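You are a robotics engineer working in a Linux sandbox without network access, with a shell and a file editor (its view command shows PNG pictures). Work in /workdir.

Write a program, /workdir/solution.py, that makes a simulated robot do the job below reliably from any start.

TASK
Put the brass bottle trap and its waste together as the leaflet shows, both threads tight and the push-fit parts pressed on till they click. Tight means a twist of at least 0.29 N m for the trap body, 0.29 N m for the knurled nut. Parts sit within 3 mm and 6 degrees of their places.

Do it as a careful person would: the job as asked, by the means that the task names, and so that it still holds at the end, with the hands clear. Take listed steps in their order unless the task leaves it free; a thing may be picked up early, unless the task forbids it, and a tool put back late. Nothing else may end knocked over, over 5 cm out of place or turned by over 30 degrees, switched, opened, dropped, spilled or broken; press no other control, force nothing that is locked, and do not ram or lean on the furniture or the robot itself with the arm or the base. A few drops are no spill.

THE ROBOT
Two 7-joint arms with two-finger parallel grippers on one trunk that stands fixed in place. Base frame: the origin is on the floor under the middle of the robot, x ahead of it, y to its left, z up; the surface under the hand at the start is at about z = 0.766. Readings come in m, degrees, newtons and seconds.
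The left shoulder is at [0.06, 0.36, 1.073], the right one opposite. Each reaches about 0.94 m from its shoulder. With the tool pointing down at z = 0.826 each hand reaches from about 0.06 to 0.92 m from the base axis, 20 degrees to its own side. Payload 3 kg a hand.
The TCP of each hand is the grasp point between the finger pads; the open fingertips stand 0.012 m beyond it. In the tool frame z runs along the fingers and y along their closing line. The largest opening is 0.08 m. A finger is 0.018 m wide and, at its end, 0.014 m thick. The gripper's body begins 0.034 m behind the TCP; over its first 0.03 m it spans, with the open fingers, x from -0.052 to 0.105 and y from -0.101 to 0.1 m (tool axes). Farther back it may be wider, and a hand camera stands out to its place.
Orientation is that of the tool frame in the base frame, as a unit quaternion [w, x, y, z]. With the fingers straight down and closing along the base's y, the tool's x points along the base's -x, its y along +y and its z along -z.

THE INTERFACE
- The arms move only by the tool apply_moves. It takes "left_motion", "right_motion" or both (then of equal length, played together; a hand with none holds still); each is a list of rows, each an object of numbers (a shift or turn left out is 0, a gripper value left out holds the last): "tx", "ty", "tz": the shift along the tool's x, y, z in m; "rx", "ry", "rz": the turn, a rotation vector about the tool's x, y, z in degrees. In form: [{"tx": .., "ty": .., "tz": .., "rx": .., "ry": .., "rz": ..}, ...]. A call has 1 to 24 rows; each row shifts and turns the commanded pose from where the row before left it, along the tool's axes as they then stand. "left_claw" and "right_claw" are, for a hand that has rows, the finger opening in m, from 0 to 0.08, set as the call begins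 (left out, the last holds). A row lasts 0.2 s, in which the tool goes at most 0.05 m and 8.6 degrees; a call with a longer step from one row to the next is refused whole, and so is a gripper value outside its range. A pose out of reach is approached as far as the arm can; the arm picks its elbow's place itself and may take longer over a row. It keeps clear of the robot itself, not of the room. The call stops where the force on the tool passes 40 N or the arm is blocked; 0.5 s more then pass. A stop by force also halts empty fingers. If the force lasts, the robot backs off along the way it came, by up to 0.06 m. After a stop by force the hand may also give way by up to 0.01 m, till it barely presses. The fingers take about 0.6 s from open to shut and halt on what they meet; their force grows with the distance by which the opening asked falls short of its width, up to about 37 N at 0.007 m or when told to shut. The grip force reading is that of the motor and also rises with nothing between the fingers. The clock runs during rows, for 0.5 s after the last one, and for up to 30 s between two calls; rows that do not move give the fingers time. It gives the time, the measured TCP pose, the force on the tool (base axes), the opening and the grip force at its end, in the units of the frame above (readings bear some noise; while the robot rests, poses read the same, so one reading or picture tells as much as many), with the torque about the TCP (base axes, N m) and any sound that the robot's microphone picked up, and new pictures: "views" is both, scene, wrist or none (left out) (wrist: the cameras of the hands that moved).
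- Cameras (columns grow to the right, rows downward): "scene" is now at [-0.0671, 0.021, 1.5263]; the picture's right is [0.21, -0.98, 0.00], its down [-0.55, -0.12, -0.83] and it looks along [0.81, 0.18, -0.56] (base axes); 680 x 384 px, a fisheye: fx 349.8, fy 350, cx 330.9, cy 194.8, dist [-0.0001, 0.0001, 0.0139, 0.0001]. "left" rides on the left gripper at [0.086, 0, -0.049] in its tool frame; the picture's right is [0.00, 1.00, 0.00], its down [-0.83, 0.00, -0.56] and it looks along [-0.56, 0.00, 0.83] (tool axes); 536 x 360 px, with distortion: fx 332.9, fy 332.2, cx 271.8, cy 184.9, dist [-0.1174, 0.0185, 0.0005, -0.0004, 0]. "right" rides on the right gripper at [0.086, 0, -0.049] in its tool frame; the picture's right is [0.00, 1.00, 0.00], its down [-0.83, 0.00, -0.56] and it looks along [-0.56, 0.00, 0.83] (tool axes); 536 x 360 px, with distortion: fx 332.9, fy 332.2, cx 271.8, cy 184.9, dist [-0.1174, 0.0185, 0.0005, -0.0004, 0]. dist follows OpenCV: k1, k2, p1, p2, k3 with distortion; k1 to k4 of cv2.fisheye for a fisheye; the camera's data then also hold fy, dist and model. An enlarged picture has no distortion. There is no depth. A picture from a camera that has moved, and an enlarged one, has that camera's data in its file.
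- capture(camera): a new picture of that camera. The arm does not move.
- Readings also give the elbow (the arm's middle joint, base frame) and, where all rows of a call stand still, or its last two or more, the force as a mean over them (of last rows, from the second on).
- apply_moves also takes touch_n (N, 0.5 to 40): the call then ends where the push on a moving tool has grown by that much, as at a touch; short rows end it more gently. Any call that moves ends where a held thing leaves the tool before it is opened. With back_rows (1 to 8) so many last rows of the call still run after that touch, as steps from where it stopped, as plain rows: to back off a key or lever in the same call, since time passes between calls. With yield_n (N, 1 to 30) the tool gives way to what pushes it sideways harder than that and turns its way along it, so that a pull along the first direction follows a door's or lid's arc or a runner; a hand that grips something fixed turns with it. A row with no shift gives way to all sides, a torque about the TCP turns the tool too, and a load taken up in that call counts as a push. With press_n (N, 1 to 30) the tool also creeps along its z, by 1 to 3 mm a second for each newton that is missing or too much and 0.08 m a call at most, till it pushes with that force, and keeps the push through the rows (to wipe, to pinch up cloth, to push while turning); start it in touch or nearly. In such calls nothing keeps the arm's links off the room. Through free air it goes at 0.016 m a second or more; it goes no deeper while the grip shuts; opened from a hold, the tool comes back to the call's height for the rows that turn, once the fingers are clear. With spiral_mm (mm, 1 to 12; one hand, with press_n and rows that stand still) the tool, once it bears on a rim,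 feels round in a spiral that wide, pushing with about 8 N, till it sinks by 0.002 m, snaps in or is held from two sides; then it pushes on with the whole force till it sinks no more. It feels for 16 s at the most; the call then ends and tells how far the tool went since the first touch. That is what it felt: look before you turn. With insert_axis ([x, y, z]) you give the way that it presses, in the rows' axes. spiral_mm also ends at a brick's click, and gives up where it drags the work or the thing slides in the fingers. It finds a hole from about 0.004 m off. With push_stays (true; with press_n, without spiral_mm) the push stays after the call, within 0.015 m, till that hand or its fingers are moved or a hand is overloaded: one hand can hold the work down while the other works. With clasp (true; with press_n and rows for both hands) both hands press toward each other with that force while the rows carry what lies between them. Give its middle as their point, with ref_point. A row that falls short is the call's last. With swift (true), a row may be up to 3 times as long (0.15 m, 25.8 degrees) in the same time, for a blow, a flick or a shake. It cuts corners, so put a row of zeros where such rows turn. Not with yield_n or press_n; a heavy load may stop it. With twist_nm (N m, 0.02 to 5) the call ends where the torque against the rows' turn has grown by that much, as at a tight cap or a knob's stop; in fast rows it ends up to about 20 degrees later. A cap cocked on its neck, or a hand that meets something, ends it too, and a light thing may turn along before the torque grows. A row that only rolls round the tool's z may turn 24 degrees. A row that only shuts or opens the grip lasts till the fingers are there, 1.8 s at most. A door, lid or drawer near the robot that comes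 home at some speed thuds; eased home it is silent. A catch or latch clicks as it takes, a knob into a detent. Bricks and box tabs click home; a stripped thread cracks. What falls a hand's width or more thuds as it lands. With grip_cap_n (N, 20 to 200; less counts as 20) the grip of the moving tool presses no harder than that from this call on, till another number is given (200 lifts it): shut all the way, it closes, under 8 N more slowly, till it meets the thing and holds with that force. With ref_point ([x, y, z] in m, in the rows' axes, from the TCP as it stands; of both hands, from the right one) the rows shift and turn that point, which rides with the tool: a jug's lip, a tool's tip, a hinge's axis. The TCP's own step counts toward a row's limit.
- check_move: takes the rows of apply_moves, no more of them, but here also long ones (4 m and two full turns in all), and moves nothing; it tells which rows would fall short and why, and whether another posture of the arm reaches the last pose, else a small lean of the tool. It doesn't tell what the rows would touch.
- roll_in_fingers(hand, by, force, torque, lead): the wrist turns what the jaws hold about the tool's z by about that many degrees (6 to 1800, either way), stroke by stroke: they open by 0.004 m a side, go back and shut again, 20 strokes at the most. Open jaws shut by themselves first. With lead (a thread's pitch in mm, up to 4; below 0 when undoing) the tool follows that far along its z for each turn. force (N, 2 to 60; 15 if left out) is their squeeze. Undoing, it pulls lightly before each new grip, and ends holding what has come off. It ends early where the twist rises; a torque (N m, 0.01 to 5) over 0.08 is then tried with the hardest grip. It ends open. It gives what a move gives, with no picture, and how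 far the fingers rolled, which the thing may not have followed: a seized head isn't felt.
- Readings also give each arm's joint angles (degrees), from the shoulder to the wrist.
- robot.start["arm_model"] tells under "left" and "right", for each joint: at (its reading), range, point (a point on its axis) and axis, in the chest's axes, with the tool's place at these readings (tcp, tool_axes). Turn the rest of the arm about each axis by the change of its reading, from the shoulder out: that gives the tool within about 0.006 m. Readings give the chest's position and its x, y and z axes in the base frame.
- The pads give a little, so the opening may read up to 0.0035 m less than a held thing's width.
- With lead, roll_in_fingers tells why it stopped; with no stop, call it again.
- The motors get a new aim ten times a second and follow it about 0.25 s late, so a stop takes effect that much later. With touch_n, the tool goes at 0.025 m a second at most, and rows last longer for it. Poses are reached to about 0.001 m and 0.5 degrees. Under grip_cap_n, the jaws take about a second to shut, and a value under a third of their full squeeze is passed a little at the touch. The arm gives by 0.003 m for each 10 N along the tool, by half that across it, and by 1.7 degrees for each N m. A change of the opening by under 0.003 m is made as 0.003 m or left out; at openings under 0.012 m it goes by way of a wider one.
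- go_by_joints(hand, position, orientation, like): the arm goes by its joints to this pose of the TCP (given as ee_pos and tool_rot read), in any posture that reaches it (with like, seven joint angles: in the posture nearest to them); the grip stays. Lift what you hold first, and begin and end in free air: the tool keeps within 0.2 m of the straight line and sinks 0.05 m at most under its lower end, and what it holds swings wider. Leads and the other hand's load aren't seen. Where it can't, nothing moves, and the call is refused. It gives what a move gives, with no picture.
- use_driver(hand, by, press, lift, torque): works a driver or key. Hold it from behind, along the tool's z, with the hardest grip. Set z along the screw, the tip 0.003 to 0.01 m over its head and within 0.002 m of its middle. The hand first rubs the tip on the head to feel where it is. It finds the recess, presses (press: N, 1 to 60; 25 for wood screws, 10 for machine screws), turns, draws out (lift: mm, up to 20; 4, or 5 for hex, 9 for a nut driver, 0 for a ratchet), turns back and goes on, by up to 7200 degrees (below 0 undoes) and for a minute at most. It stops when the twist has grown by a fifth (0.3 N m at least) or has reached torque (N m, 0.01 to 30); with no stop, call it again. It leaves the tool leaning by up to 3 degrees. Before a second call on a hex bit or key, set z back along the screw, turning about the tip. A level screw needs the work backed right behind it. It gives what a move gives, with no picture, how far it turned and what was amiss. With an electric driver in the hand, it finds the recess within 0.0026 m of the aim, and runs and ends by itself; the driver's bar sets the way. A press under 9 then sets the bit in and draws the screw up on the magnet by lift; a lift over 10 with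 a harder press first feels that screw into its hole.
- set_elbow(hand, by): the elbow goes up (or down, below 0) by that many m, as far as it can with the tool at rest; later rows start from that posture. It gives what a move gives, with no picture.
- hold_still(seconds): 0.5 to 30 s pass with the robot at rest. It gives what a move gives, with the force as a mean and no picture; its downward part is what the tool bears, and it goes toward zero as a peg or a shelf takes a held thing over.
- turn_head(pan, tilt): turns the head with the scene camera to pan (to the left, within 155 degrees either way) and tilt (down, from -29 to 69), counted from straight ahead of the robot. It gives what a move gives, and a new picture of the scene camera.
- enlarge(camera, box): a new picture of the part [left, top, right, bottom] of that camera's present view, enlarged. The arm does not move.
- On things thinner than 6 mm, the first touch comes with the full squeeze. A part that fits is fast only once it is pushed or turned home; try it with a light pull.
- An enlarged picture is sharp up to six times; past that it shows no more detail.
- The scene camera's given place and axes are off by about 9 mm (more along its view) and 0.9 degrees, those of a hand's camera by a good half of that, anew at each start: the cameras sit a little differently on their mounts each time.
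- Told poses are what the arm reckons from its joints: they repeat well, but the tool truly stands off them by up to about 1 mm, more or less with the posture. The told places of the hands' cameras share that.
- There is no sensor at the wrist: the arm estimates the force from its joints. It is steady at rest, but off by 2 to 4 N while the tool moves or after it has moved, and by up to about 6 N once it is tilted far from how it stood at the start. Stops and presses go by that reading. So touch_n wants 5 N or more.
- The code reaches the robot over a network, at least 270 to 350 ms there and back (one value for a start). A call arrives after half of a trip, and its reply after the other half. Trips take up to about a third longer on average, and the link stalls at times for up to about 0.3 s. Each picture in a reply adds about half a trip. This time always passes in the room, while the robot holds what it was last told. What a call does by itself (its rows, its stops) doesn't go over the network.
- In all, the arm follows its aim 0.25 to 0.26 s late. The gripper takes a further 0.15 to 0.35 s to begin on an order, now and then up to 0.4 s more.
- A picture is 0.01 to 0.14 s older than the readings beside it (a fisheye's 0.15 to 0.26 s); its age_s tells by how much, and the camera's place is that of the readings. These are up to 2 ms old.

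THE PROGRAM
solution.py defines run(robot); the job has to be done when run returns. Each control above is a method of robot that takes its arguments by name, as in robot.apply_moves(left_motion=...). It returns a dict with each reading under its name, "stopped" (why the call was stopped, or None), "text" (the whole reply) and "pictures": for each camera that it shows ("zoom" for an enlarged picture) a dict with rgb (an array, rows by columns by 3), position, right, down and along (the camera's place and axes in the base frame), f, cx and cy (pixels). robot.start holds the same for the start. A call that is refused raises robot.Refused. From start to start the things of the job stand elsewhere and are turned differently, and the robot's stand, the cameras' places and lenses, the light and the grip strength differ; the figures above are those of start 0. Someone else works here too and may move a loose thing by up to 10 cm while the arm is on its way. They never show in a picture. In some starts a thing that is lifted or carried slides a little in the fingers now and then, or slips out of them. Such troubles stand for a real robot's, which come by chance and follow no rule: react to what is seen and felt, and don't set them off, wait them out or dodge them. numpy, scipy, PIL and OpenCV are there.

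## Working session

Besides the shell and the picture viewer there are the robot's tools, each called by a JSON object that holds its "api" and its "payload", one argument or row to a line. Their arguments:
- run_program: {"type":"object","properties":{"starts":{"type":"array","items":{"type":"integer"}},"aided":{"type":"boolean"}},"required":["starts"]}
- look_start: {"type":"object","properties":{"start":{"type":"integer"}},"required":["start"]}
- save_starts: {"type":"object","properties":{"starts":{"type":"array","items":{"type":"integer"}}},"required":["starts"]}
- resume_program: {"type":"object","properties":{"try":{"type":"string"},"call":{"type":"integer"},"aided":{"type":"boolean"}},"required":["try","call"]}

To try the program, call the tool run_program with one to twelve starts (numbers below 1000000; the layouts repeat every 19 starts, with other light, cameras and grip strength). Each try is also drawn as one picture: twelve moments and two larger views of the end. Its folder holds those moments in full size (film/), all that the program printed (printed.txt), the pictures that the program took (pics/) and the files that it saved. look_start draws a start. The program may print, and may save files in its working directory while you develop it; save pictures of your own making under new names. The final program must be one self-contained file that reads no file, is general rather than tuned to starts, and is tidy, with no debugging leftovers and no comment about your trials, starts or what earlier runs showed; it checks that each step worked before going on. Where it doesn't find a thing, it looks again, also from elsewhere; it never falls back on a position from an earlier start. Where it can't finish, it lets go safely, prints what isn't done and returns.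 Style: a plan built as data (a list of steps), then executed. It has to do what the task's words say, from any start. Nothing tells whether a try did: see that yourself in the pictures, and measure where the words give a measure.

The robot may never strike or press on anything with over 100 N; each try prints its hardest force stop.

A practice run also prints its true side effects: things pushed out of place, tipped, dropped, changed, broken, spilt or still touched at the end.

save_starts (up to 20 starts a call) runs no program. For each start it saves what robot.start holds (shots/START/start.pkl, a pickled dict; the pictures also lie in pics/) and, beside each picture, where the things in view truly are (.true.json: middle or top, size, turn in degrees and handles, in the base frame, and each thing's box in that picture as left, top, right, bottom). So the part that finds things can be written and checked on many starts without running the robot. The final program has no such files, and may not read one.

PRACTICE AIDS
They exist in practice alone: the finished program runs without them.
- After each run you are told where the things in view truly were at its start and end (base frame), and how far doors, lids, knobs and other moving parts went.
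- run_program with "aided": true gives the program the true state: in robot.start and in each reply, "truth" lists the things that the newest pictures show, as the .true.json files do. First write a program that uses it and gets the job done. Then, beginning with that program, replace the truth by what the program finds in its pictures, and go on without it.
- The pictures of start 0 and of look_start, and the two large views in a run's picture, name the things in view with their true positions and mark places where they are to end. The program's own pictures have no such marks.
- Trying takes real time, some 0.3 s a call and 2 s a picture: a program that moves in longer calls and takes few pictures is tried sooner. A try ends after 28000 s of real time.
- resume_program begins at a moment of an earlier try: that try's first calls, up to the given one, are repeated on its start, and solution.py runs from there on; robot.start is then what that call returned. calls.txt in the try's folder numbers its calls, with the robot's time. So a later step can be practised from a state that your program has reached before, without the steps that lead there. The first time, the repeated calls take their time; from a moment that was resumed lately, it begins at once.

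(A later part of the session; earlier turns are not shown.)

```bash
cd /workdir; ls; ls runs | tail -8; wc -l src/*.py dev/hook.py; cat src/build.sh; cat src/a_*.py src/b_*.py
```

```text
__pycache__
dev
pics
runs
shots
solution.py
src
start0
survey.py
016_start3
016_start5
016_start7
016_start9
017_start0
017_start1
017_start2
017_start9
   72 src/a_head.py
  184 src/b_parts.py
  254 src/c_vision.py
  239 src/d_room.py
  133 src/e_hand.py
  249 src/f_job.py
  253 src/g_fit.py
  102 src/h_screw.py
   93 src/i_plan.py
   95 dev/hook.py
 1674 total
#!/bin/bash
# build.sh [dev files...] -> /workdir/solution.py
cd /workdir; cat src/[a-i]_*.py > solution.py
for f in "$@"; do echo >> solution.py; cat dev/$f >> solution.py; done
python3 -m py_compile solution.py && wc -l solution.py
"""Put the brass bottle trap and its waste together as the leaflet shows.

The job is the list PLAN at the end of this file. Every part is found by fitting its
outline to the camera pictures, and every arm pose is checked for reach and clearance
before the arm goes there. Lengths are in m unless marked mm, angles are in degrees,
and a pose is a 4 x 4 matrix in the base frame.
"""
import itertools
from dataclasses import dataclass, replace

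import cv2
import numpy as np
from scipy.optimize import least_squares
from scipy.spatial.transform import Rotation

MM = 0.001
X, Y, Z = np.eye(3)


class Trouble(Exception):
    """A step did not work; it may be tried again."""


# ---------------------------------------------------------------- poses

def shift(offset):
    pose = np.eye(4)
    pose[:3, 3] = offset
    return pose


def turn(rotation, about=(0, 0, 0)):
    """The turn by a rotation vector about a point."""
    pose = np.eye(4)
    pose[:3, :3] = Rotation.from_rotvec(rotation, degrees=True).as_matrix()
    pose[:3, 3] = about - pose[:3, :3] @ about
    return pose


def apply(pose, points):
    return points @ pose[:3, :3].T + pose[:3, 3]


def inverse(pose):
    return np.linalg.inv(pose)


def unit(vector):
    return vector / np.linalg.norm(vector, axis=-1, keepdims=True)


def rotation_of(pose):
    return Rotation.from_matrix(pose[:3, :3]).as_rotvec(degrees=True)


def lean_of(pose):
    return np.degrees(np.arccos(np.clip(pose[2, 2], -1, 1)))


def heading_of(vector):
    return np.degrees(np.arctan2(vector[1], vector[0]))


def wrapped(angle):
    return (angle + 180) % 360 - 180


def tool_pose(position, yaw=0.0, tilt=0.0):
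    """Fingers down and the camera behind them; a tilt swings the fingers forward."""
    return shift(position) @ turn(Z * yaw) @ turn(Y * (180 - tilt))


# ---------------------------------------------------------------- the parts

def circle(radius, step):
    """Directions to points that lie a step apart on a circle."""
    angle = np.arange(0, 2 * np.pi, step / radius)
    return np.c_[np.cos(angle), np.sin(angle), 0 * angle]


class Turned:
    """A round solid, from its section: (radius, height[, chamfer]) in mm, anticlockwise."""

    def __init__(self, section, lines=()):
        corners = np.array([corner[:2] for corner in section], float)
        points = []
        for i, corner in enumerate(corners):
            back, on = corners[i - 1] - corner, corners[(i + 1) % len(corners)] - corner
            chamfer = section[i][2] if len(section[i]) > 2 else 0.5
            if chamfer and corner[0] and back[0] * on[1] < back[1] * on[0]:
                points += [corner + chamfer * unit(back), corner + chamfer * unit(on)]
            else:
                points.append(corner)
        points = np.array(points)
        self.section = points * MM
        self.circles = [c * MM for c in np.array([*points, *lines]) if c[0]]
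        self.radius, self.height = self.section.max(axis=0)
        self.centre, self.reach = Z * self.height / 2, np.hypot(self.radius, self.height / 2)
        mask = np.zeros((1300, 400), np.uint8)
        cv2.fillPoly(mask, [np.round(points * 10 + [0, 100]).astype(np.int32)], 1)
        self.mask = cv2.erode(mask, np.ones((3, 3))).astype(bool)
        self.field = cv2.distanceTransform(1 - mask, cv2.DIST_L2, 5) * MM / 10

    @staticmethod
    def cells(points):
        """The nearest cells of the section's grid, and how far off that grid the points are."""
        across, up = np.hypot(points[..., 0], points[..., 1]) * 1e4 + 0.5, points[..., 2] * 1e4 + 100.5
        columns, rows = np.minimum(across, 399), np.clip(up, 0, 1299)
        return (rows.astype(int), columns.astype(int)), (across - columns, up - rows)

    def holds(self, points):
        return self.mask[self.cells(points)[0]]

    def distance(self, points):
        cells, beyond = self.cells(points)
        return np.hypot(self.field[cells], np.hypot(*beyond) * MM / 10)

    def skin(self, step):
        """Points all over its surface."""
        circles = []
        for one, other in zip(self.section, np.roll(self.section, -1, axis=0)):
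            count = int(np.linalg.norm(other - one) / step + 0.8)
            circles += [one + (other - one) * (i + 0.5) / count for i in range(count)]
        return np.vstack([circle(radius, step) * radius + Z * height
                          for radius, height in circles if radius])

    def edges(self, eye, step):
        """Points on the circles and on the flanks seen from eye, with their tangents."""
        points, tangents = [], []
        for radius, height in self.circles:
            ways = circle(radius, step)
            points.append(ways * radius + Z * height)
            tangents.append(np.cross(Z, ways))
        for (radius, low), (other, high) in zip(self.section, np.roll(self.section, -1, axis=0)):
            if radius == other and high > low + step and np.hypot(*eye[:2]) > radius > 0:
                heights = np.arange(low + step / 2, high, step / 2)[:, None]
                for side in (1, -1):
                    angle = np.arctan2(eye[1], eye[0]) + side * np.arccos(radius / np.hypot(*eye[:2]))
                    points.append(radius * (np.cos(angle) * X + np.sin(angle) * Y) + heights * Z)
                    tangents.append(np.ones_like(heights) * Z)
        return np.vstack(points), np.vstack(tangents)


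class Block:
    """A box, from its extents along x, y and z in mm."""

    def __init__(self, *extents):
        self.low, self.high = np.array(extents).T * MM
        self.centre, self.reach = (self.low + self.high) / 2, np.linalg.norm(self.high - self.low) / 2

    def holds(self, points):
        return ((points > self.low) & (points < self.high - MM / 5)).all(axis=-1)

    def distance(self, points):
        beyond = np.maximum(self.low - points, points - self.high)
        return np.linalg.norm(np.maximum(beyond, 0), axis=-1) + np.minimum(beyond.max(axis=-1), 0)

    def skin(self, step):
        """Points all over its surface."""
        ticks = [np.linspace(a, b, int((b - a) / step) + 2) for a, b in zip(self.low, self.high)]
        points = np.array(list(itertools.product(*ticks)))
        return points[((points == self.low) | (points == self.high)).any(axis=1)]

    def edges(self, eye, step):
        """Points on the edges of its top face, with their tangents."""
        points, tangents = [], []
        for axis, way in enumerate((X, Y)):
            along = np.arange(0, self.high[axis] - self.low[axis], step)[:, None]
            points += [self.high - along * way, np.r_[self.low[:2], self.high[2]] + along * way]
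            tangents += [np.ones_like(along) * way] * 2
        return np.vstack(points), np.vstack(tangents)


@dataclass(eq=False)
class Part:
    """A part of the kit. Its frame has the origin in its foot and z along its axis. Sizes in mm."""
    name: str
    shape: Turned
    colour: str
    seat: float = 0         # height of its foot over the board in the finished trap
    pinch: float = 0        # height at which the fingers take it
    width: float = 0        # its width there
    tips: float = 0         # height under which the fingertips may not reach
    wall: float = 0         # for a soft ring, which is taken by its wall: the wall's radius
    ledge: tuple = (0, 0)   # to press it down: the fingers' opening and the height they bear on
    pedestal: float = 0     # height of the pedestal it is laid out on
    rests: tuple = ()       # leans at which it can come to rest other than upright
    reversible: bool = False
    extras: tuple = ()      # pieces that are not round about its axis, each a shape and a pose

    def solids(self, pose):
        return [(self.shape, pose)] + [(shape, pose @ place) for shape, place in self.extras]

    def middle(self, pose):
        return apply(pose, self.shape.centre)

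    def resting(self, lean, heading):
        """Its pose when it lies on the plane z = 0 with its middle over the origin."""
        pose = turn(Z * heading) @ turn(Y * lean) @ shift(-self.shape.centre)
        return shift(-Z * self.lowest(pose)) @ pose

    def lowest(self, pose):
        return pose[2, 3] + (self.shape.section @ [-np.hypot(*pose[:2, 2]), pose[2, 2]]).min()

    def highest(self, pose):
        return pose[2, 3] + (self.shape.section @ [np.hypot(*pose[:2, 2]), pose[2, 2]]).max()


def ring(inner, outer, height, mouth=0.9):
    return Turned([(inner, 0, mouth), (outer, 0), (outer, height), (inner, height)])


STAND = Block((-55, 55), (-55, 55), (0, 12))
BOTTLE = Part(
    "bottle", Turned([(0, 12), (32, 12), (32, 29), (26.7, 29), (26.7, 66), (21.8, 66), (21.8, 83),
                      (18.7, 83, 1.1), (18.7, 20, 0), (0, 20)], lines=[(26.7, 62.5)]),
    "brass", extras=[(STAND, np.eye(4))])
BLACK_SEAL = Part(
    "black seal", ring(22.3, 26.7, 5), "dark",
    seat=66, pinch=4, width=4.9, tips=2.8, wall=23.6, ledge=(45.4, 5), pedestal=8)
BODY = Part(
    "trap body", Turned([(22.3, 0), (26.7, 0), (26.7, 52), (20.4, 52), (20.4, 66), (16.2, 66, 1.3),
                         (16.2, 12, 0), (22.3, 12)], lines=[(26.7, 13), (26.7, 48.5)]),
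    "brass", seat=71, pinch=61, width=40.8, tips=54.5, ledge=(28, 66),
    extras=[(ring(13, 15.5, 36, 0.5), shift([0.0215, 0, 0.0315]) @ turn(Y * 90))])
TUBE = Part(
    "inlet tube", Turned([(14.4, 0, 0), (15.7, 0), (15.7, 110), (14.4, 110, 0)]), "brass",
    seat=93, pinch=100, width=31.4, tips=70, ledge=(18, 110), rests=(90,), reversible=True)
WASHER = Part(
    "blue washer", ring(16.2, 19.7, 7, 0.8), "blue",
    seat=137, pinch=4, width=39.4, tips=0.8, ledge=(33.4, 7), pedestal=8)
NUT = Part(
    "knurled nut", Turned([(20.9, 0), (24.7, 0), (24.7, 19), (16.3, 19, 0.9), (16.3, 16, 0),
                           (20.9, 16)]),
    "brass", seat=128, pinch=11, width=49.4, tips=3.5, ledge=(36, 19), rests=(90,))
WASTE = Part(
    "waste body", Turned([(16.2, 0), (19.3, 0), (19.3, 40), (28.7, 40), (28.7, 44), (19.6, 44),
                          (19.6, 50), (16.7, 50, 0.7), (16.7, 38), (9.7, 38), (9.7, 16, 0), (16.2, 16)],
                         lines=[(19.3, 16), (19.3, 18.5)]),
    "brass", seat=187, pinch=42, width=57.4, tips=28, ledge=(24, 50), rests=(77,))
WHITE_SEAL = Part(
    "white seal", ring(20.1, 28.7, 6), "white",
    seat=231, pinch=5, width=8.9, tips=2.8, wall=23.6, ledge=(42, 6), pedestal=8)
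FLANGE = Part(
    "flange", Turned([(13.7, 0), (16.4, 0), (16.4, 12), (28.7, 12), (28.7, 18, 1), (13.7, 18, 1)]),
    "brass", seat=225, pinch=15, width=57.4, tips=6, ledge=(28, 18), rests=(44,))
CATCHER = Part(
    "hair catcher", Turned([(0, 0), (13.2, 0), (13.2, 14), (11.5, 14, 0), (11.5, 2), (6, 2), (6, 36),
                            (0, 36)]),
    "dark", seat=225, pinch=31, width=12, tips=21, ledge=(0, 36), rests=(108,))
DOME = Part(
    "dome", Turned([(6.4, 0), (10.2, 0), (10.2, 10), (26.9, 10), (26.9, 14.5), (0, 17), (0, 10),
                    (6.4, 10)]),
    "brass", seat=251, pinch=12, width=53.8, tips=3, ledge=(0, 17), rests=(31,))
```

```bash
cd /workdir; cat src/d_*.py src/e_*.py
```

```text
# ---------------------------------------------------------------- the room and the arms

COUNTER_HEIGHT = 0.766
# In the kit's frame: the origin is on the board under the bottle, x points at the leaflet.
COUNTER = Block((-355, 350), (-385, 900), (-800, -9))
BOARD = Block((-100, 210), (-370, 210), (-9, 0))
LEAFLET = Block((0, 100), (-370, 50), (0, 320)), shift(X * 0.0945) @ turn(Y * 21.3)
KEEP_OUT = [
    Block((-90, 350), (228, 900), (-9, 38)),       # small toiletries beside the board
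    Block((-150, 350), (295, 900), (-9, 60)),
    Block((100, 350), (300, 900), (-9, 275)),      # tall bottles
    Block((210, 350), (205, 900), (-9, 140)),      # measuring jug
    Block((232, 350), (-385, 900), (-9, 140)),     # glasses behind the board
    Block((190, 350), (-24, 900), (535, 1500)),    # wall cupboard
    Block((350, 900), (-900, 900), (-800, 1500)),  # walls
    Block((-900, 900), (-900, -685), (-800, 1500))]
TRUNK = Block((-300, 110), (-170, 170), (0, 1650))

# In the tool's frame.
FINGERTIP = 0.012
HAND_BODY = np.vstack([block.skin(0.013) for block in (
    Block((-22, 22), (-102, 102), (-50, -34)), Block((-32, 32), (-102, 102), (-105, -50)),
    Block((-52, -32), (-18, 18), (-100, -48)), Block((66, 106), (-20, 20), (-69, -30)))])


def fingers(opening):
    """The two fingers at an opening, as solids in the tool's frame."""
    return [(block, turn(Z * side) @ shift(Y * opening / 2)) for side in (0, 180) for block in (
        Block((-9, 9), (0, 15.5), (3, 12)), Block((-9, 9), (0, 20), (-8, 3)),
        Block((-10.5, 10.5), (0, 27), (-34, -8)))]


def hand_balls(opening, load=None):
    """The hand and what it holds, as points in the tool's frame with a margin for each."""
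    groups = [(HAND_BODY, 4 * MM)]
    groups += [(apply(pose, block.skin(0.01)), MM / 2) for block, pose in fingers(opening)]
    if load:
        groups += [(apply(pose, shape.skin(0.012)), 2 * MM) for shape, pose in load[0].solids(load[1])]
    return (np.vstack([points for points, _ in groups]),
            np.concatenate([np.full(len(points), margin) for points, margin in groups]))


class Room:
    """Where the kit and its parts are, and what the arms have to keep clear of."""

    def __init__(self, kit):
        self.kit = kit
        self.loose = {}
        self.fitted = {BOTTLE: np.eye(4)}

    def pose_of(self, part):
        return self.kit @ self.fitted[part] if part in self.fitted else self.loose[part]

    def on_axis(self, height, heading=0.0):
        """The pose of an upright part on the trap's axis, with its foot at a height in mm."""
        return self.kit @ shift(Z * height * MM) @ turn(Z * heading)

    def height_of(self, pose):
        return (pose[2, 3] - self.kit[2, 3]) / MM

    def heading_of(self, pose):
        return heading_of(self.kit[:3, :3].T @ pose[:3, 0])

    def stack(self, but=None):
        return [solid for part in self.fitted if part is not but
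                for solid in part.solids(self.pose_of(part))]

    def ground(self, points):
        """The points on the stand, the board or the counter that lie under these points."""
        local = apply(inverse(self.kit), points)
        local[..., 2] = COUNTER.high[2]
        for block in (BOARD, STAND):
            over = ((local > block.low) & (local < block.high))[..., :2].all(axis=-1)
            local[..., 2] = np.where(over, block.high[2], local[..., 2])
        return apply(self.kit, local)

    def spots(self):
        """A grid of the places where a loose part can be."""
        local = np.mgrid[-0.34:0.22:0.004, -0.38:0.33:0.004, 0:1].reshape(3, -1).T
        block, pose = LEAFLET
        return self.ground(apply(self.kit, local[block.distance(apply(inverse(pose), local)) > 0.008]))

    def solids(self, snug):
        """All solids, each with whether the hand may come close to it."""
        yield from ((block, self.kit, True) for block in (COUNTER, BOARD))
        yield from ((block, self.kit, False) for block in KEEP_OUT)
        yield LEAFLET[0], self.kit @ LEAFLET[1], False
        yield TRUNK, np.eye(4), False
        for part in (*self.fitted, *self.loose):
            yield from ((*solid, part in snug) for solid in part.solids(self.pose_of(part)))

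    def clearance(self, points, margins, snug=()):
        """The least free gap round each set of balls; close work counts only where it touches."""
        least = np.full(points.shape[:-2], 0.1)
        centres = points.mean(axis=-2)
        reach = (np.linalg.norm(points - centres[..., None, :], axis=-1) + margins).max(axis=-1)
        for shape, pose, close in self.solids(snug):
            near = shape.distance(apply(inverse(pose), centres)) < reach + 0.05
            gaps = (shape.distance(apply(inverse(pose), points[near])) - margins).min(axis=-1)
            least[near] = np.minimum(least[near], np.where(close & (gaps >= 0), 0.1, gaps))
        return least

    def hand_clearance(self, poses, balls, snug=()):
        points = balls[0] @ np.swapaxes(poses[..., :3, :3], -1, -2) + poses[..., None, :3, 3]
        return self.clearance(points, balls[1], snug)

    def gaps(self, arm, postures, balls):
        """The least free gap round an arm and its hand in each posture."""
        tools = arm.forward(postures.reshape(-1, 7))[0].reshape(*postures.shape[:-1], 4, 4)
        return np.minimum(self.hand_clearance(tools, balls), self.clearance(arm.balls(postures), arm.RADII))


class Arm:
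    """The kinematics of one arm, for many postures (rows of joint angles) at once."""

    RADII = np.array([75, 75, 75, 70, 60, 50, 70, 65, 65, 65, 58]) * MM
    EASY = np.array([15, 10, 0, 105, 0, 65, -20])

    def __init__(self, model, chest):
        self.zero = np.array(model["at"])
        self.low, self.high = np.array(model["range"]).T
        self.points = apply(chest, np.array(model["point"]))
        self.axes = unit(np.array(model["axis"])) @ chest[:3, :3].T
        self.tool = shift(model["tcp"])
        self.tool[:3, :3] = Rotation.from_matrix(np.array(model["tool_axes"]).T).as_matrix()
        self.tool = chest @ self.tool
        spread = np.array([60, 45, 75, 45, 120, 55, 130]) * np.random.default_rng(0).uniform(-1, 1, (24, 7))
        spread[:3, :6], spread[:3, 6] = 0, (-110, 0, 80)
        self.seeds = self.EASY + spread

    def forward(self, joints):
        """The tool's pose, and a point on and the direction of each joint's axis."""
        turned, moved = np.eye(3) * np.ones((len(joints), 1, 1)), np.zeros((len(joints), 3))
        points, axes = [], []
        for point, axis, angle in zip(self.points, self.axes, (joints - self.zero).T):
            points.append(turned @ point + moved)
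            axes.append(turned @ axis)
            turned = turned @ Rotation.from_rotvec(angle[:, None] * axis, degrees=True).as_matrix()
            moved = points[-1] - turned @ point
        chain = np.eye(4) * np.ones((len(joints), 1, 1))
        chain[:, :3, :3], chain[:, :3, 3] = turned, moved
        return chain @ self.tool, np.stack(points, axis=1), np.stack(axes, axis=1)

    def solve(self, goals, joints, rounds):
        """The postures nearest to the given ones that reach the goals, and whether they do."""
        for _ in range(rounds):
            tools, points, axes = self.forward(joints)
            turns = Rotation.from_matrix(goals[:, :3, :3] @ np.swapaxes(tools[:, :3, :3], 1, 2))
            misses = np.c_[goals[:, :3, 3] - tools[:, :3, 3], turns.as_rotvec() / 4]
            slopes = np.concatenate([np.cross(axes, tools[:, None, :3, 3] - points), axes / 4], axis=2)
            weights = np.linalg.solve(np.swapaxes(slopes, 1, 2) @ slopes + 3e-4 * np.eye(6), misses[..., None])
            steps = np.degrees(slopes @ weights)[..., 0]
            steps /= np.maximum(1, abs(steps).max(axis=1, keepdims=True) / 17)
            joints = np.clip(joints + steps, self.low, self.high)
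        return joints, np.linalg.norm(misses, axis=1) < MM

    def follow(self, paths, joints, rounds=14):
        """The postures along each path of poses, and whether the whole path is reached."""
        postures, reached = [], True
        for goals in np.swapaxes(paths, 0, 1):
            joints, there = self.solve(goals, joints, 14 if postures else rounds)
            postures.append(joints)
            reached = reached & there
        return np.stack(postures, axis=1), reached

    def play(self, postures):
        """How far the joints stay from their stops."""
        return np.minimum(postures - self.low, self.high - postures).min(axis=-1)

    def balls(self, postures):
        """The middles of the balls of RADII that cover the links from the elbow on."""
        tools, points, axes = self.forward(postures.reshape(-1, 7))
        elbow, wrist, side, back = points[:, 3], points[:, 4], axes[:, 5], -tools[:, :3, 2]
        up = axes[:, 4] * np.sign(((elbow - wrist) * axes[:, 4]).sum(axis=1, keepdims=True))
        balls = [points[:, 2], elbow + 0.04 * axes[:, 3], elbow - 0.04 * axes[:, 3], wrist + 0.25 * up,
                 wrist + 0.17 * up + 0.05 * side, wrist + 0.09 * up + 0.08 * side, wrist + 0.075 * side,
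                 wrist - 0.01 * side, *(tools[:, :3, 3] + back * way for way in (0.232, 0.167, 0.125))]
        return np.stack(balls, axis=1).reshape(*postures.shape[:-1], -1, 3)


@dataclass
class Option:
    """A way of doing something: the tool's poses, its cost and, once solved, the first posture."""
    cost: float
    path: list
    joints: np.ndarray = None


def best_option(room, arm, options, balls, snug=(), limit=np.inf):
    """The cheapest option under the limit that the arm can follow with room to spare, or None."""
    options = [option for option in options if option.cost < limit]
    if not options:
        return None
    paths = np.array([option.path for option in options])
    gaps = room.hand_clearance(paths, balls, snug).min(axis=1)
    costs = np.array([option.cost for option in options]) + 2.5 * np.clip(1 - gaps / 0.02, 0, 1) ** 2
    order = [i for i in np.argsort(costs) if gaps[i] >= 0]
    best = None
    while order and costs[order[0]] < limit:
        batch, order = np.repeat(order[:8], len(arm.seeds)), order[8:]
        seeds = np.resize(arm.seeds, (len(batch), 7))
        postures, reached = arm.follow(paths[batch], seeds, rounds=35)
        play = arm.play(postures).min(axis=1)
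        gap = room.clearance(arm.balls(postures), arm.RADII).min(axis=1)
        totals = (costs[batch] + 3 * np.clip(1 - play / 30, 0, 1) + 1.5 * np.clip(1 - gap / 0.04, 0, 1)
                  + (((postures - arm.EASY) / (arm.high - arm.low)) ** 2).sum(axis=2).mean(axis=1))
        smooth = abs(np.diff(postures[..., :6], axis=1)).max(axis=(1, 2), initial=0) < 50
        totals[~(reached & smooth & (play > 8) & (gap > 0))] = np.inf
        i = totals.argmin()
        if totals[i] < limit:
            limit = totals[i]
            best = Option(limit, options[batch[i]].path, postures[i, 0])
    return best


def clear_routes(room, arm, joints, start, goal, goal_joints, balls):
    """Routes between two poses, the lowest first: straight up, across by joints, straight down.

    A route is given as the two ends of its crossing and the posture at the second one.
    """
    low = min(start[2, 3], goal[2, 3])
    lifts = np.array([[-back * room.kit[:3, 0] + Z * max(0, low + rise - end[2, 3]) for end in (start, goal)]
                      for back in (0, 0.08) for rise in (0, 0.03, 0.06, 0.1, 0.15, 0.2, 0.26, 0.32)])
    legs, usable = [], True
    for end, posture, ways in ((start, joints, lifts[:, 0]), (goal, goal_joints, lifts[:, 1])):
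        paths = np.array([[shift(way * share) @ end for share in np.linspace(0, 1, 5)] for way in ways])
        postures, reached = arm.follow(paths, np.tile(posture, (len(ways), 1)))
        usable = usable & reached & (arm.play(postures[:, -1]) > min(8, arm.play(posture) - 1))
        legs.append(postures)
    crossing = np.linspace(legs[0][:, -1], legs[1][:, -1], 22, axis=1)
    postures = np.concatenate([legs[0], crossing, legs[1][:, ::-1]], axis=1)
    gaps = room.gaps(arm, postures, balls)
    wanted = np.minimum(0.015, np.linspace(gaps[:, 0], gaps[:, -1], gaps.shape[1], axis=1) - 2 * MM)
    wanted[:, :5], wanted[:, -5:] = np.minimum(0.002, gaps[:, :1] - MM), np.minimum(0.002, gaps[:, -1:] - MM)
    usable = usable & (gaps > np.minimum(wanted, 0.004)).all(axis=1)
    order = np.argsort(np.maximum(wanted - gaps, 0).max(axis=1), kind="stable")
    return [(shift(lifts[i, 0]) @ start, shift(lifts[i, 1]) @ goal, legs[1][i, -1]) for i in order if usable[i]]


# ---------------------------------------------------------------- cameras and hands

ROW = "tx", "ty", "tz", "rx", "ry", "rz"


class Camera:
    def __init__(self, robot, name):
        self.robot, self.name = robot, name
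        self.lens = robot.start["pictures"][name]
        image = self.lens["rgb"] + 3.0
        self.grey = np.percentile(image[..., 2] / image[..., 0], 70)
        self.correction = np.eye(4)

    def look(self, pose, points):
        """An enlarged picture of the points, from the camera at a pose."""
        local = apply(inverse(pose), points)
        across = np.hypot(local[:, :1], local[:, 1:2]) + 1e-9
        reach = np.minimum(np.arctan2(across, local[:, 2:]), 1.2)
        if self.lens["model"] != "fisheye":
            reach = reach + reach ** 3 / 4
        pixels = [self.lens["cx"], self.lens["cy"]] + self.lens["f"] * reach * local[:, :2] / across
        size = np.array(self.lens["rgb"].shape[1::-1])
        low = np.clip(pixels.min(axis=0), 0, size - 60)
        high = np.clip(pixels.max(axis=0), low + 60, size)
        reply = self.robot.enlarge(camera=self.name, box=[int(edge) for edge in (*low, *high)])
        return View(reply["pictures"]["zoom"], self.correction, self.grey)


class Hand:
    """One arm with its gripper and camera. It keeps track of the pose last asked of it."""

    def __init__(self, robot, side, sounds):
        self.robot, self.side, self.sounds, self.reply = robot, side, sounds, robot.start
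        chest = shift(robot.start["chest position"])
        chest[:3, :3] = np.array(robot.start["chest axes"]).T
        self.arm = Arm(robot.start["arm_model"][side], chest)
        self.camera = Camera(robot, side)
        self.mount = inverse(self.measured) @ camera_pose(self.camera.lens)
        self.rest = tool_pose([0.33, 0.43 if side == "left" else -0.43, 1.08])
        self.pose = self.measured
        self.opening = self.reading("gripper_width")
        self.load = None

    def reading(self, name):
        return np.array(self.reply[f"{self.side}_{name}"], float)

    @property
    def measured(self):
        pose = shift(self.reading("ee_pos"))
        pose[:3, :3] = Rotation.from_quat(np.roll(self.reading("tool_rot"), -1)).as_matrix()
        return pose

    @property
    def joints(self):
        return self.reading("joint angles")

    def solids(self):
        """The fingers, and the part between them, as things that hide others."""
        held = self.load[0].solids(self.load[1]) if self.load else []
        return [(shape, self.measured @ pose) for shape, pose in fingers(self.reading("gripper_width")) + held]

    def balls(self):
        return hand_balls(self.reading("gripper_width"), self.load)

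    def look(self, centres, radius):
        """An enlarged picture of one or more points and what lies within a radius of them."""
        camera = self.measured @ self.mount
        around = radius * circle(1, 0.3) @ camera[:3, :3].T
        return self.camera.look(camera, np.vstack([centre + around for centre in np.atleast_2d(centres)]))

    def note(self, reply, goal):
        """Take in the reply to a move. Tells whether a guard ended it; other stops are trouble."""
        self.reply, stop = reply, reply["stopped"] or ""
        self.sounds += [line for line in reply["text"].splitlines() if line.startswith("heard")]
        way, measured = goal[:3, 3] - self.pose[:3, 3], self.measured
        if "row's line" in stop and way.any():
            goal = shift(unit(way) * (unit(way) @ (measured - goal)[:3, 3])) @ goal
        elif stop or np.linalg.norm((measured - goal)[:3, 3]) > 0.015:
            goal = measured
        self.pose = goal
        if self.load and ("left the tool" in stop or self.reading("gripper_width") < self.load[0].width * MM / 3):
            self.load = None
            raise Trouble("it slipped out of the fingers")
        if stop and "asked" not in stop:
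            raise Trouble(f"the {self.side} hand was stopped: {stop}")
        return bool(stop)

    def play(self, poses, **options):
        """Go through the poses, one row each. Tells whether a guard ended the move."""
        for first in range(0, len(poses), 24):
            batch = poses[first:first + 24]
            steps = [inverse(one) @ other for one, other in zip([self.pose, *batch], batch)]
            rows = [dict(zip(ROW, np.r_[step[:3, 3], rotation_of(step)].round(7).tolist())) for step in steps]
            reply = self.robot.apply_moves(**{f"{self.side}_motion": rows}, **options)
            if self.note(reply, batch[-1]):
                return True
        return False

    def glide(self, goal, step=0.04, **options):
        """Go straight to a pose, in rows of at most a step."""
        way, rotation = (goal - self.pose)[:3, 3], rotation_of(goal @ inverse(self.pose))
        count = int(max(np.linalg.norm(way) / step, np.linalg.norm(rotation) / 8)) + 1
        return self.play([shift(way * share) @ turn(rotation * share, self.pose[:3, 3]) @ self.pose
                          for share in np.arange(1, count + 1) / count], **options)

    def feel(self, goal, force, step=0.002):
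        """Go toward a pose till something resists with a force. Tells whether something did."""
        before = None
        while self.glide(goal, step, touch_n=force):
            if before is not None and np.linalg.norm(self.measured[:3, 3] - before) < MM:
                return True
            before = self.measured[:3, 3]
        return False

    def swing_to(self, goal, joints):
        """Go to a pose by the joints."""
        rotation = np.roll(Rotation.from_matrix(goal[:3, :3]).as_quat(), 1)
        self.note(self.robot.go_by_joints(hand=self.side, position=goal[:3, 3].tolist(),
                                          orientation=rotation.tolist(), like=joints.tolist()), goal)

    def open(self, width):
        self.load = None
        if abs(width - self.opening) > MM:
            self.opening = width
            self.play([self.pose], **{f"{self.side}_claw": float(width)})

    def shut(self, force=200):
        """Shut the fingers, and give the width of what they hold."""
        self.opening = 0.0
        self.play([self.pose], grip_cap_n=force, **{f"{self.side}_claw": 0.0})
        return float(self.reading("gripper_width"))
```

```bash
cd /workdir; cat src/f_*.py
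```

```text
# ---------------------------------------------------------------- the work

GOOD_FIT = 0.48
HEAD_POSES = (0, 48), (25, 45), (-25, 45), (0, 32), (0, 62)
# Views of the bottle that tell a hand camera's error: yaw, shift toward the robot, height.
CALIBRATION_VIEWS = (0, 0.05, 0.215), (-60, 0, 0.165), (60, 0, 0.165), (0, 0, 0.12)
YAWS = range(-180, 180, 10)
HOVER = 35  # mm over the trap at which a held part is measured
TILTS = 0, 15, -15, 30, -30, 45, -45, 60, -60, 68, -68, 78, -78, 90, -90


class Bench:
    """Getting about and finding things."""

    def __init__(self, robot):
        self.robot = robot
        self.sounds = []
        self.hands = [Hand(robot, side, self.sounds) for side in ("left", "right")]
        self.hand = self.hands[0]
        self.head = Camera(robot, "scene")
        self.head_pose = None
        self.room = None
        self.misses = []

    def choose(self, options, opening, snug=(), hands=None):
        """Make the hand that is best for one of the options the working one; give that option."""
        best = None
        for hand in hands or sorted(self.hands, key=lambda hand: hand is not self.hand):
            limit = best.cost - 0.4 if best else np.inf
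            option = best_option(self.room, hand.arm, options, hand_balls(opening), snug, limit)
            if option:
                best, chosen = option, hand
        if best is None:
            raise Trouble("neither hand can get there")
        self.hand = chosen
        return best

    def cross(self, hand, goal, joints):
        """Take a hand to a pose by a clear route, if there is one."""
        routes = clear_routes(self.room, hand.arm, hand.joints, hand.pose, goal, joints, hand.balls())
        for up, over, posture in routes[:4]:
            if not np.allclose(up, hand.pose):
                hand.glide(up)
            try:
                hand.swing_to(over, posture)
            except self.robot.Refused:
                continue
            if not np.allclose(over, goal):
                hand.glide(goal)
            return True
        return False

    def park(self, hand):
        if np.linalg.norm((hand.pose - hand.rest)[:3, 3]) < 0.01:
            return
        if self.room is None:
            hand.glide(hand.rest)
            return
        joints = hand.arm.solve(hand.rest[None], hand.arm.seeds[1:2], 40)[0][0]
        for _ in range(4):
            if self.cross(hand, hand.rest, joints):
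                return
            self.edge_away(hand)
        raise Trouble(f"the {hand.side} hand finds no way back")

    def edge_away(self, hand):
        """Move a hand a little, whichever way gives it the most room."""
        paths = np.array([[shift(way * length) @ hand.pose for length in (0.02, 0.04)]
                          for way in (-hand.pose[:3, 2], Z, X, -X, Y, -Y)])
        postures, reached = hand.arm.follow(paths, np.tile(hand.joints, (len(paths), 1)))
        gaps = self.room.gaps(hand.arm, postures, hand.balls()).min(axis=1)
        hand.glide(paths[np.where(reached, gaps, -1).argmax(), -1], touch_n=12)

    def park_both(self):
        for hand in self.hands:
            self.park(hand)

    def travel(self, option):
        """Take the working hand to the beginning of an option, with the other one out of the way."""
        self.park(self.hands[self.hand is self.hands[0]])
        if not self.cross(self.hand, option.path[0], option.joints):
            self.park(self.hand)
            if not self.cross(self.hand, option.path[0], option.joints):
                raise Trouble("there is no clear way")

    def look_down_on(self, point, radius, height=0.08, yaw=0):
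        """A picture of a point from a hand that goes over it."""
        options = [Option(abs(wrapped(turned - yaw)) / 90 + abs(tilt) / 30,
                          [tool_pose(point, turned, tilt) @ shift(-Z * height)])
                   for turned in YAWS for tilt in (0, 20, -20)]
        self.travel(self.choose(options, 0.08))
        return self.hand.look(point, radius)

    def find_kit(self):
        """Find the bottle in its stand with the head camera."""
        self.park_both()
        spots = np.mgrid[0.25:1.0:0.006, -0.7:0.7:0.006, 0:1].reshape(3, -1).T
        spots[:, 2] = COUNTER_HEIGHT - COUNTER.high[2]
        for pan, tilt in HEAD_POSES:
            self.turn_head(pan, tilt)
            view = self.head.look(self.head_pose, apply(self.head_pose, circle(1, 0.3) * 0.48 + Z))
            for score, pose in scan(view, BOTTLE, spots, view.coloured("brass"))[:1]:
                if score > 0.4:
                    self.room = Room(shift(pose[:3, 3]) @ turn(Z * ((heading_of(pose[:3, 0]) + 45) % 90 - 45)))
                    return
        raise Trouble("the bottle is nowhere to be seen")

    def turn_head(self, pan, tilt):
        reply = self.robot.turn_head(pan=float(pan), tilt=float(tilt))
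        self.head_pose = camera_pose(reply["pictures"]["scene"])

    def measure_kit(self):
        """Measure the bottle's place and each hand camera's error; the height comes from a touch."""
        for hand in self.hands[::-1]:
            views = [self.view_bottle(hand, *where) for where in CALIBRATION_VIEWS]
            for span in (0.02, 0.004):
                self.calibrate_from(hand, views, span)
        lift = self.touch_bottle()
        self.room.kit = shift(Z * lift) @ self.room.kit
        for hand in self.hands:
            hand.camera.correction = shift(hand.mount[:3, :3].T @ Z * -lift) @ hand.camera.correction

    def view_bottle(self, hand, yaw, back, height):
        room = self.room
        inward = unit(apply(inverse(room.kit), hand.arm.points[0]) * [1, 1, 0])
        options = [Option(abs(turned) / 60 + pull / 0.04,
                          [room.kit @ tool_pose(Z * height - X * back + inward * pull, yaw + turned)])
                   for turned in (0, 20, -20) for pull in (0, 0.02, 0.04, 0.06)]
        self.travel(self.choose(options, 0.08, hands=[hand]))
        view = hand.look(BOTTLE.middle(room.kit), 0.065 + back)
        if back:
            score, room.kit = fit(view, BOTTLE, room.kit, level(back))
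            if score < 0.3:
                raise Trouble("the hand camera does not see the bottle")
        return view

    def calibrate_from(self, hand, views, span):
        room, sightings, headings = self.room, [], []
        middle = BOTTLE.middle(room.kit)
        for view in views:
            view.camera = view.told @ hand.camera.correction
            freedoms = level(span) + [slide(unit(middle - view.eye), 0.7 * span), swing(Z, 2)]
            _, pose = fit(view, BOTTLE, room.kit, freedoms)
            sightings.append((view.told, apply(inverse(view.camera), BOTTLE.middle(pose))))
            headings.append(heading_of(pose[:3, 0]))
        correction, point, miss = calibrate(sightings, middle)
        if miss > span:
            raise Trouble("the views of the bottle disagree")
        hand.camera.correction = shift(hand.mount[:3, :3].T @ Z * (point - middle)[2]) @ correction
        room.kit = shift([*point[:2], room.kit[2, 3]]) @ turn(Z * np.median(headings))

    def touch_bottle(self):
        """Feel the bottle's rim with the fingertips; tell how much higher it is than thought."""
        rim = BOTTLE.shape.height + FINGERTIP
        options = [Option(abs(yaw) / 90, [self.room.kit @ tool_pose(Z * (rim + 0.02), yaw)]) for yaw in YAWS]
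        self.travel(self.choose(options, 0.03))
        self.hand.open(0.03)
        above = self.hand.pose
        touched = self.hand.feel(shift(-Z * 0.045) @ above, 6)
        height = self.hand.measured[2, 3] - 0.4 * MM
        self.hand.glide(above)
        if not touched:
            raise Trouble("the bottle's rim was not felt")
        return height - rim - self.room.kit[2, 3]

    def find_parts(self):
        self.survey(self.overview(), LOOSE_PARTS)

    def overview(self):
        """The head camera's pictures of the four quarters of the work place, set right by the bottle."""
        self.park_both()
        spots = self.room.spots()[::7]
        way = spots.mean(axis=0) - self.head_pose[:3, 3]
        self.turn_head(heading_of(way), 90 - np.degrees(np.arccos(-unit(way)[2])))
        offsets = (spots - self.room.kit[:3, 3] + [0.06, 0.025, 0])[:, :2]
        quarters = [spots[(offsets * side > -0.06).all(axis=1)] for side in itertools.product((1, -1), repeat=2)]
        views = [self.head.look(self.head_pose, np.vstack([quarter, quarter + Z * 0.1])) for quarter in quarters]
        score, pose = fit(views[0], BOTTLE, self.room.kit, level(0.05), self.room.stack(but=BOTTLE))
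        for view in views if score > 0.35 else ():
            view.camera = shift((self.room.kit - pose)[:3, 3]) @ view.camera
        return views

    def survey(self, views, parts):
        """Note where the parts are: the best fits go first, and no two share a place in a picture."""
        room, hits, spots = self.room, [], self.room.spots()
        free = {view: np.ones(view.rgb.shape[:2], np.uint8) for view in views}
        for view in views:
            view.blank(free[view], [(part.shape, room.pose_of(part)) for part in room.fitted])
            for part in parts:
                room.loose.pop(part, None)
                mask = view.coloured(part.colour) * free[view]
                for score, pose in scan(view, part, spots + Z * part.pedestal * MM, mask):
                    score -= 0.15 * sum(other is part and agree(part, pose, missed, 0.02, 35)
                                        for other, missed in self.misses)
                    hits.append((view, part, score, pose))
        for view, part, score, pose in sorted(hits, key=lambda hit: -evidence(*hit)):
            skin = apply(pose, part.shape.skin(0.005))
            if score > 0.33 and part not in room.loose and view.share(free[view], skin) > 0.5:
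                room.loose[part] = pose
                for other in views:
                    other.blank(free[other], part.solids(pose))

    def find(self, part):
        """Look for a part with the head camera and, failing that, with the hands all round."""
        alike = [other for other in LOOSE_PARTS if other.colour == part.colour and other not in self.room.fitted]
        self.survey(self.overview(), alike)
        for x, y, yaw in (0.05, -0.08, 70), (0.05, 0.1, -70), (0, -0.26, 0), (-0.2, -0.2, 0), (-0.2, 0.15, 0):
            if part in self.room.loose:
                return
            known = dict(self.room.loose)
            view = self.look_down_on(apply(self.room.kit, np.array([x, y, 0])), 0.3, 0.28, yaw)
            self.survey([view], [part])
            self.room.loose.update(known)
        if part not in self.room.loose:
            raise Trouble("it is nowhere to be seen")

    def examine(self, part):
        """Fit a loose part anew in a close picture; forget its place if it is not there."""
        room, hand = self.room, self.hand
        guess = room.loose.pop(part)
        view = hand.look(part.middle(guess), part.shape.reach + 0.025 + 0.02 * bool(part.extras))
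        blockers = hand.solids() + room.stack()
        hits = [fit(view, part, guess, lying_freely(part, guess, 0.02), blockers)]
        if hits[0][0] < GOOD_FIT + 0.07 or part.extras:
            spots = room.spots() + Z * part.pedestal * MM
            spots = spots[np.linalg.norm((spots - part.middle(guess))[:, :2], axis=1) < 0.04]
            hits += [fit(view, part, pose, lying_freely(part, pose, 0.004), blockers)
                     for _, pose in scan(view, part, spots, view.coloured(part.colour))[:3]]
        hit = max(hits, key=lambda hit: evidence(view, part, *hit, blockers))
        depth = slide(unit(part.middle(hit[1]) - view.eye), 0.014)
        score, pose = better(hit, fit(view, part, hit[1], level(0.003) + [depth] + leaning(8), blockers))
        if score < GOOD_FIT or any(np.linalg.norm(other.middle(place) - part.middle(pose)) < 0.02
                                   for other, place in room.loose.items()):
            self.misses.append((part, guess))
            return None
        room.loose[part] = pose
        return pose

    def locate_trap(self, view, part):
        """Set the trap's axis by a close picture: first by all of the trap, then by one of its parts."""
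        room, pose = self.room, self.room.pose_of(part)
        others, hand = room.stack(but=part), self.hand.solids()
        trap = replace(part, extras=[(shape, inverse(pose) @ place) for shape, place in room.stack()])
        score, seen = fit(view, trap, pose, level(0.004), hand)
        if score > 0.35:
            score, closer = search(view, part, seen, level(0.0006), 1.2, hand + others, rounds=8)
            room.kit = shift(((closer if score > 0.4 else seen) - pose)[:3, 3]) @ room.kit
```

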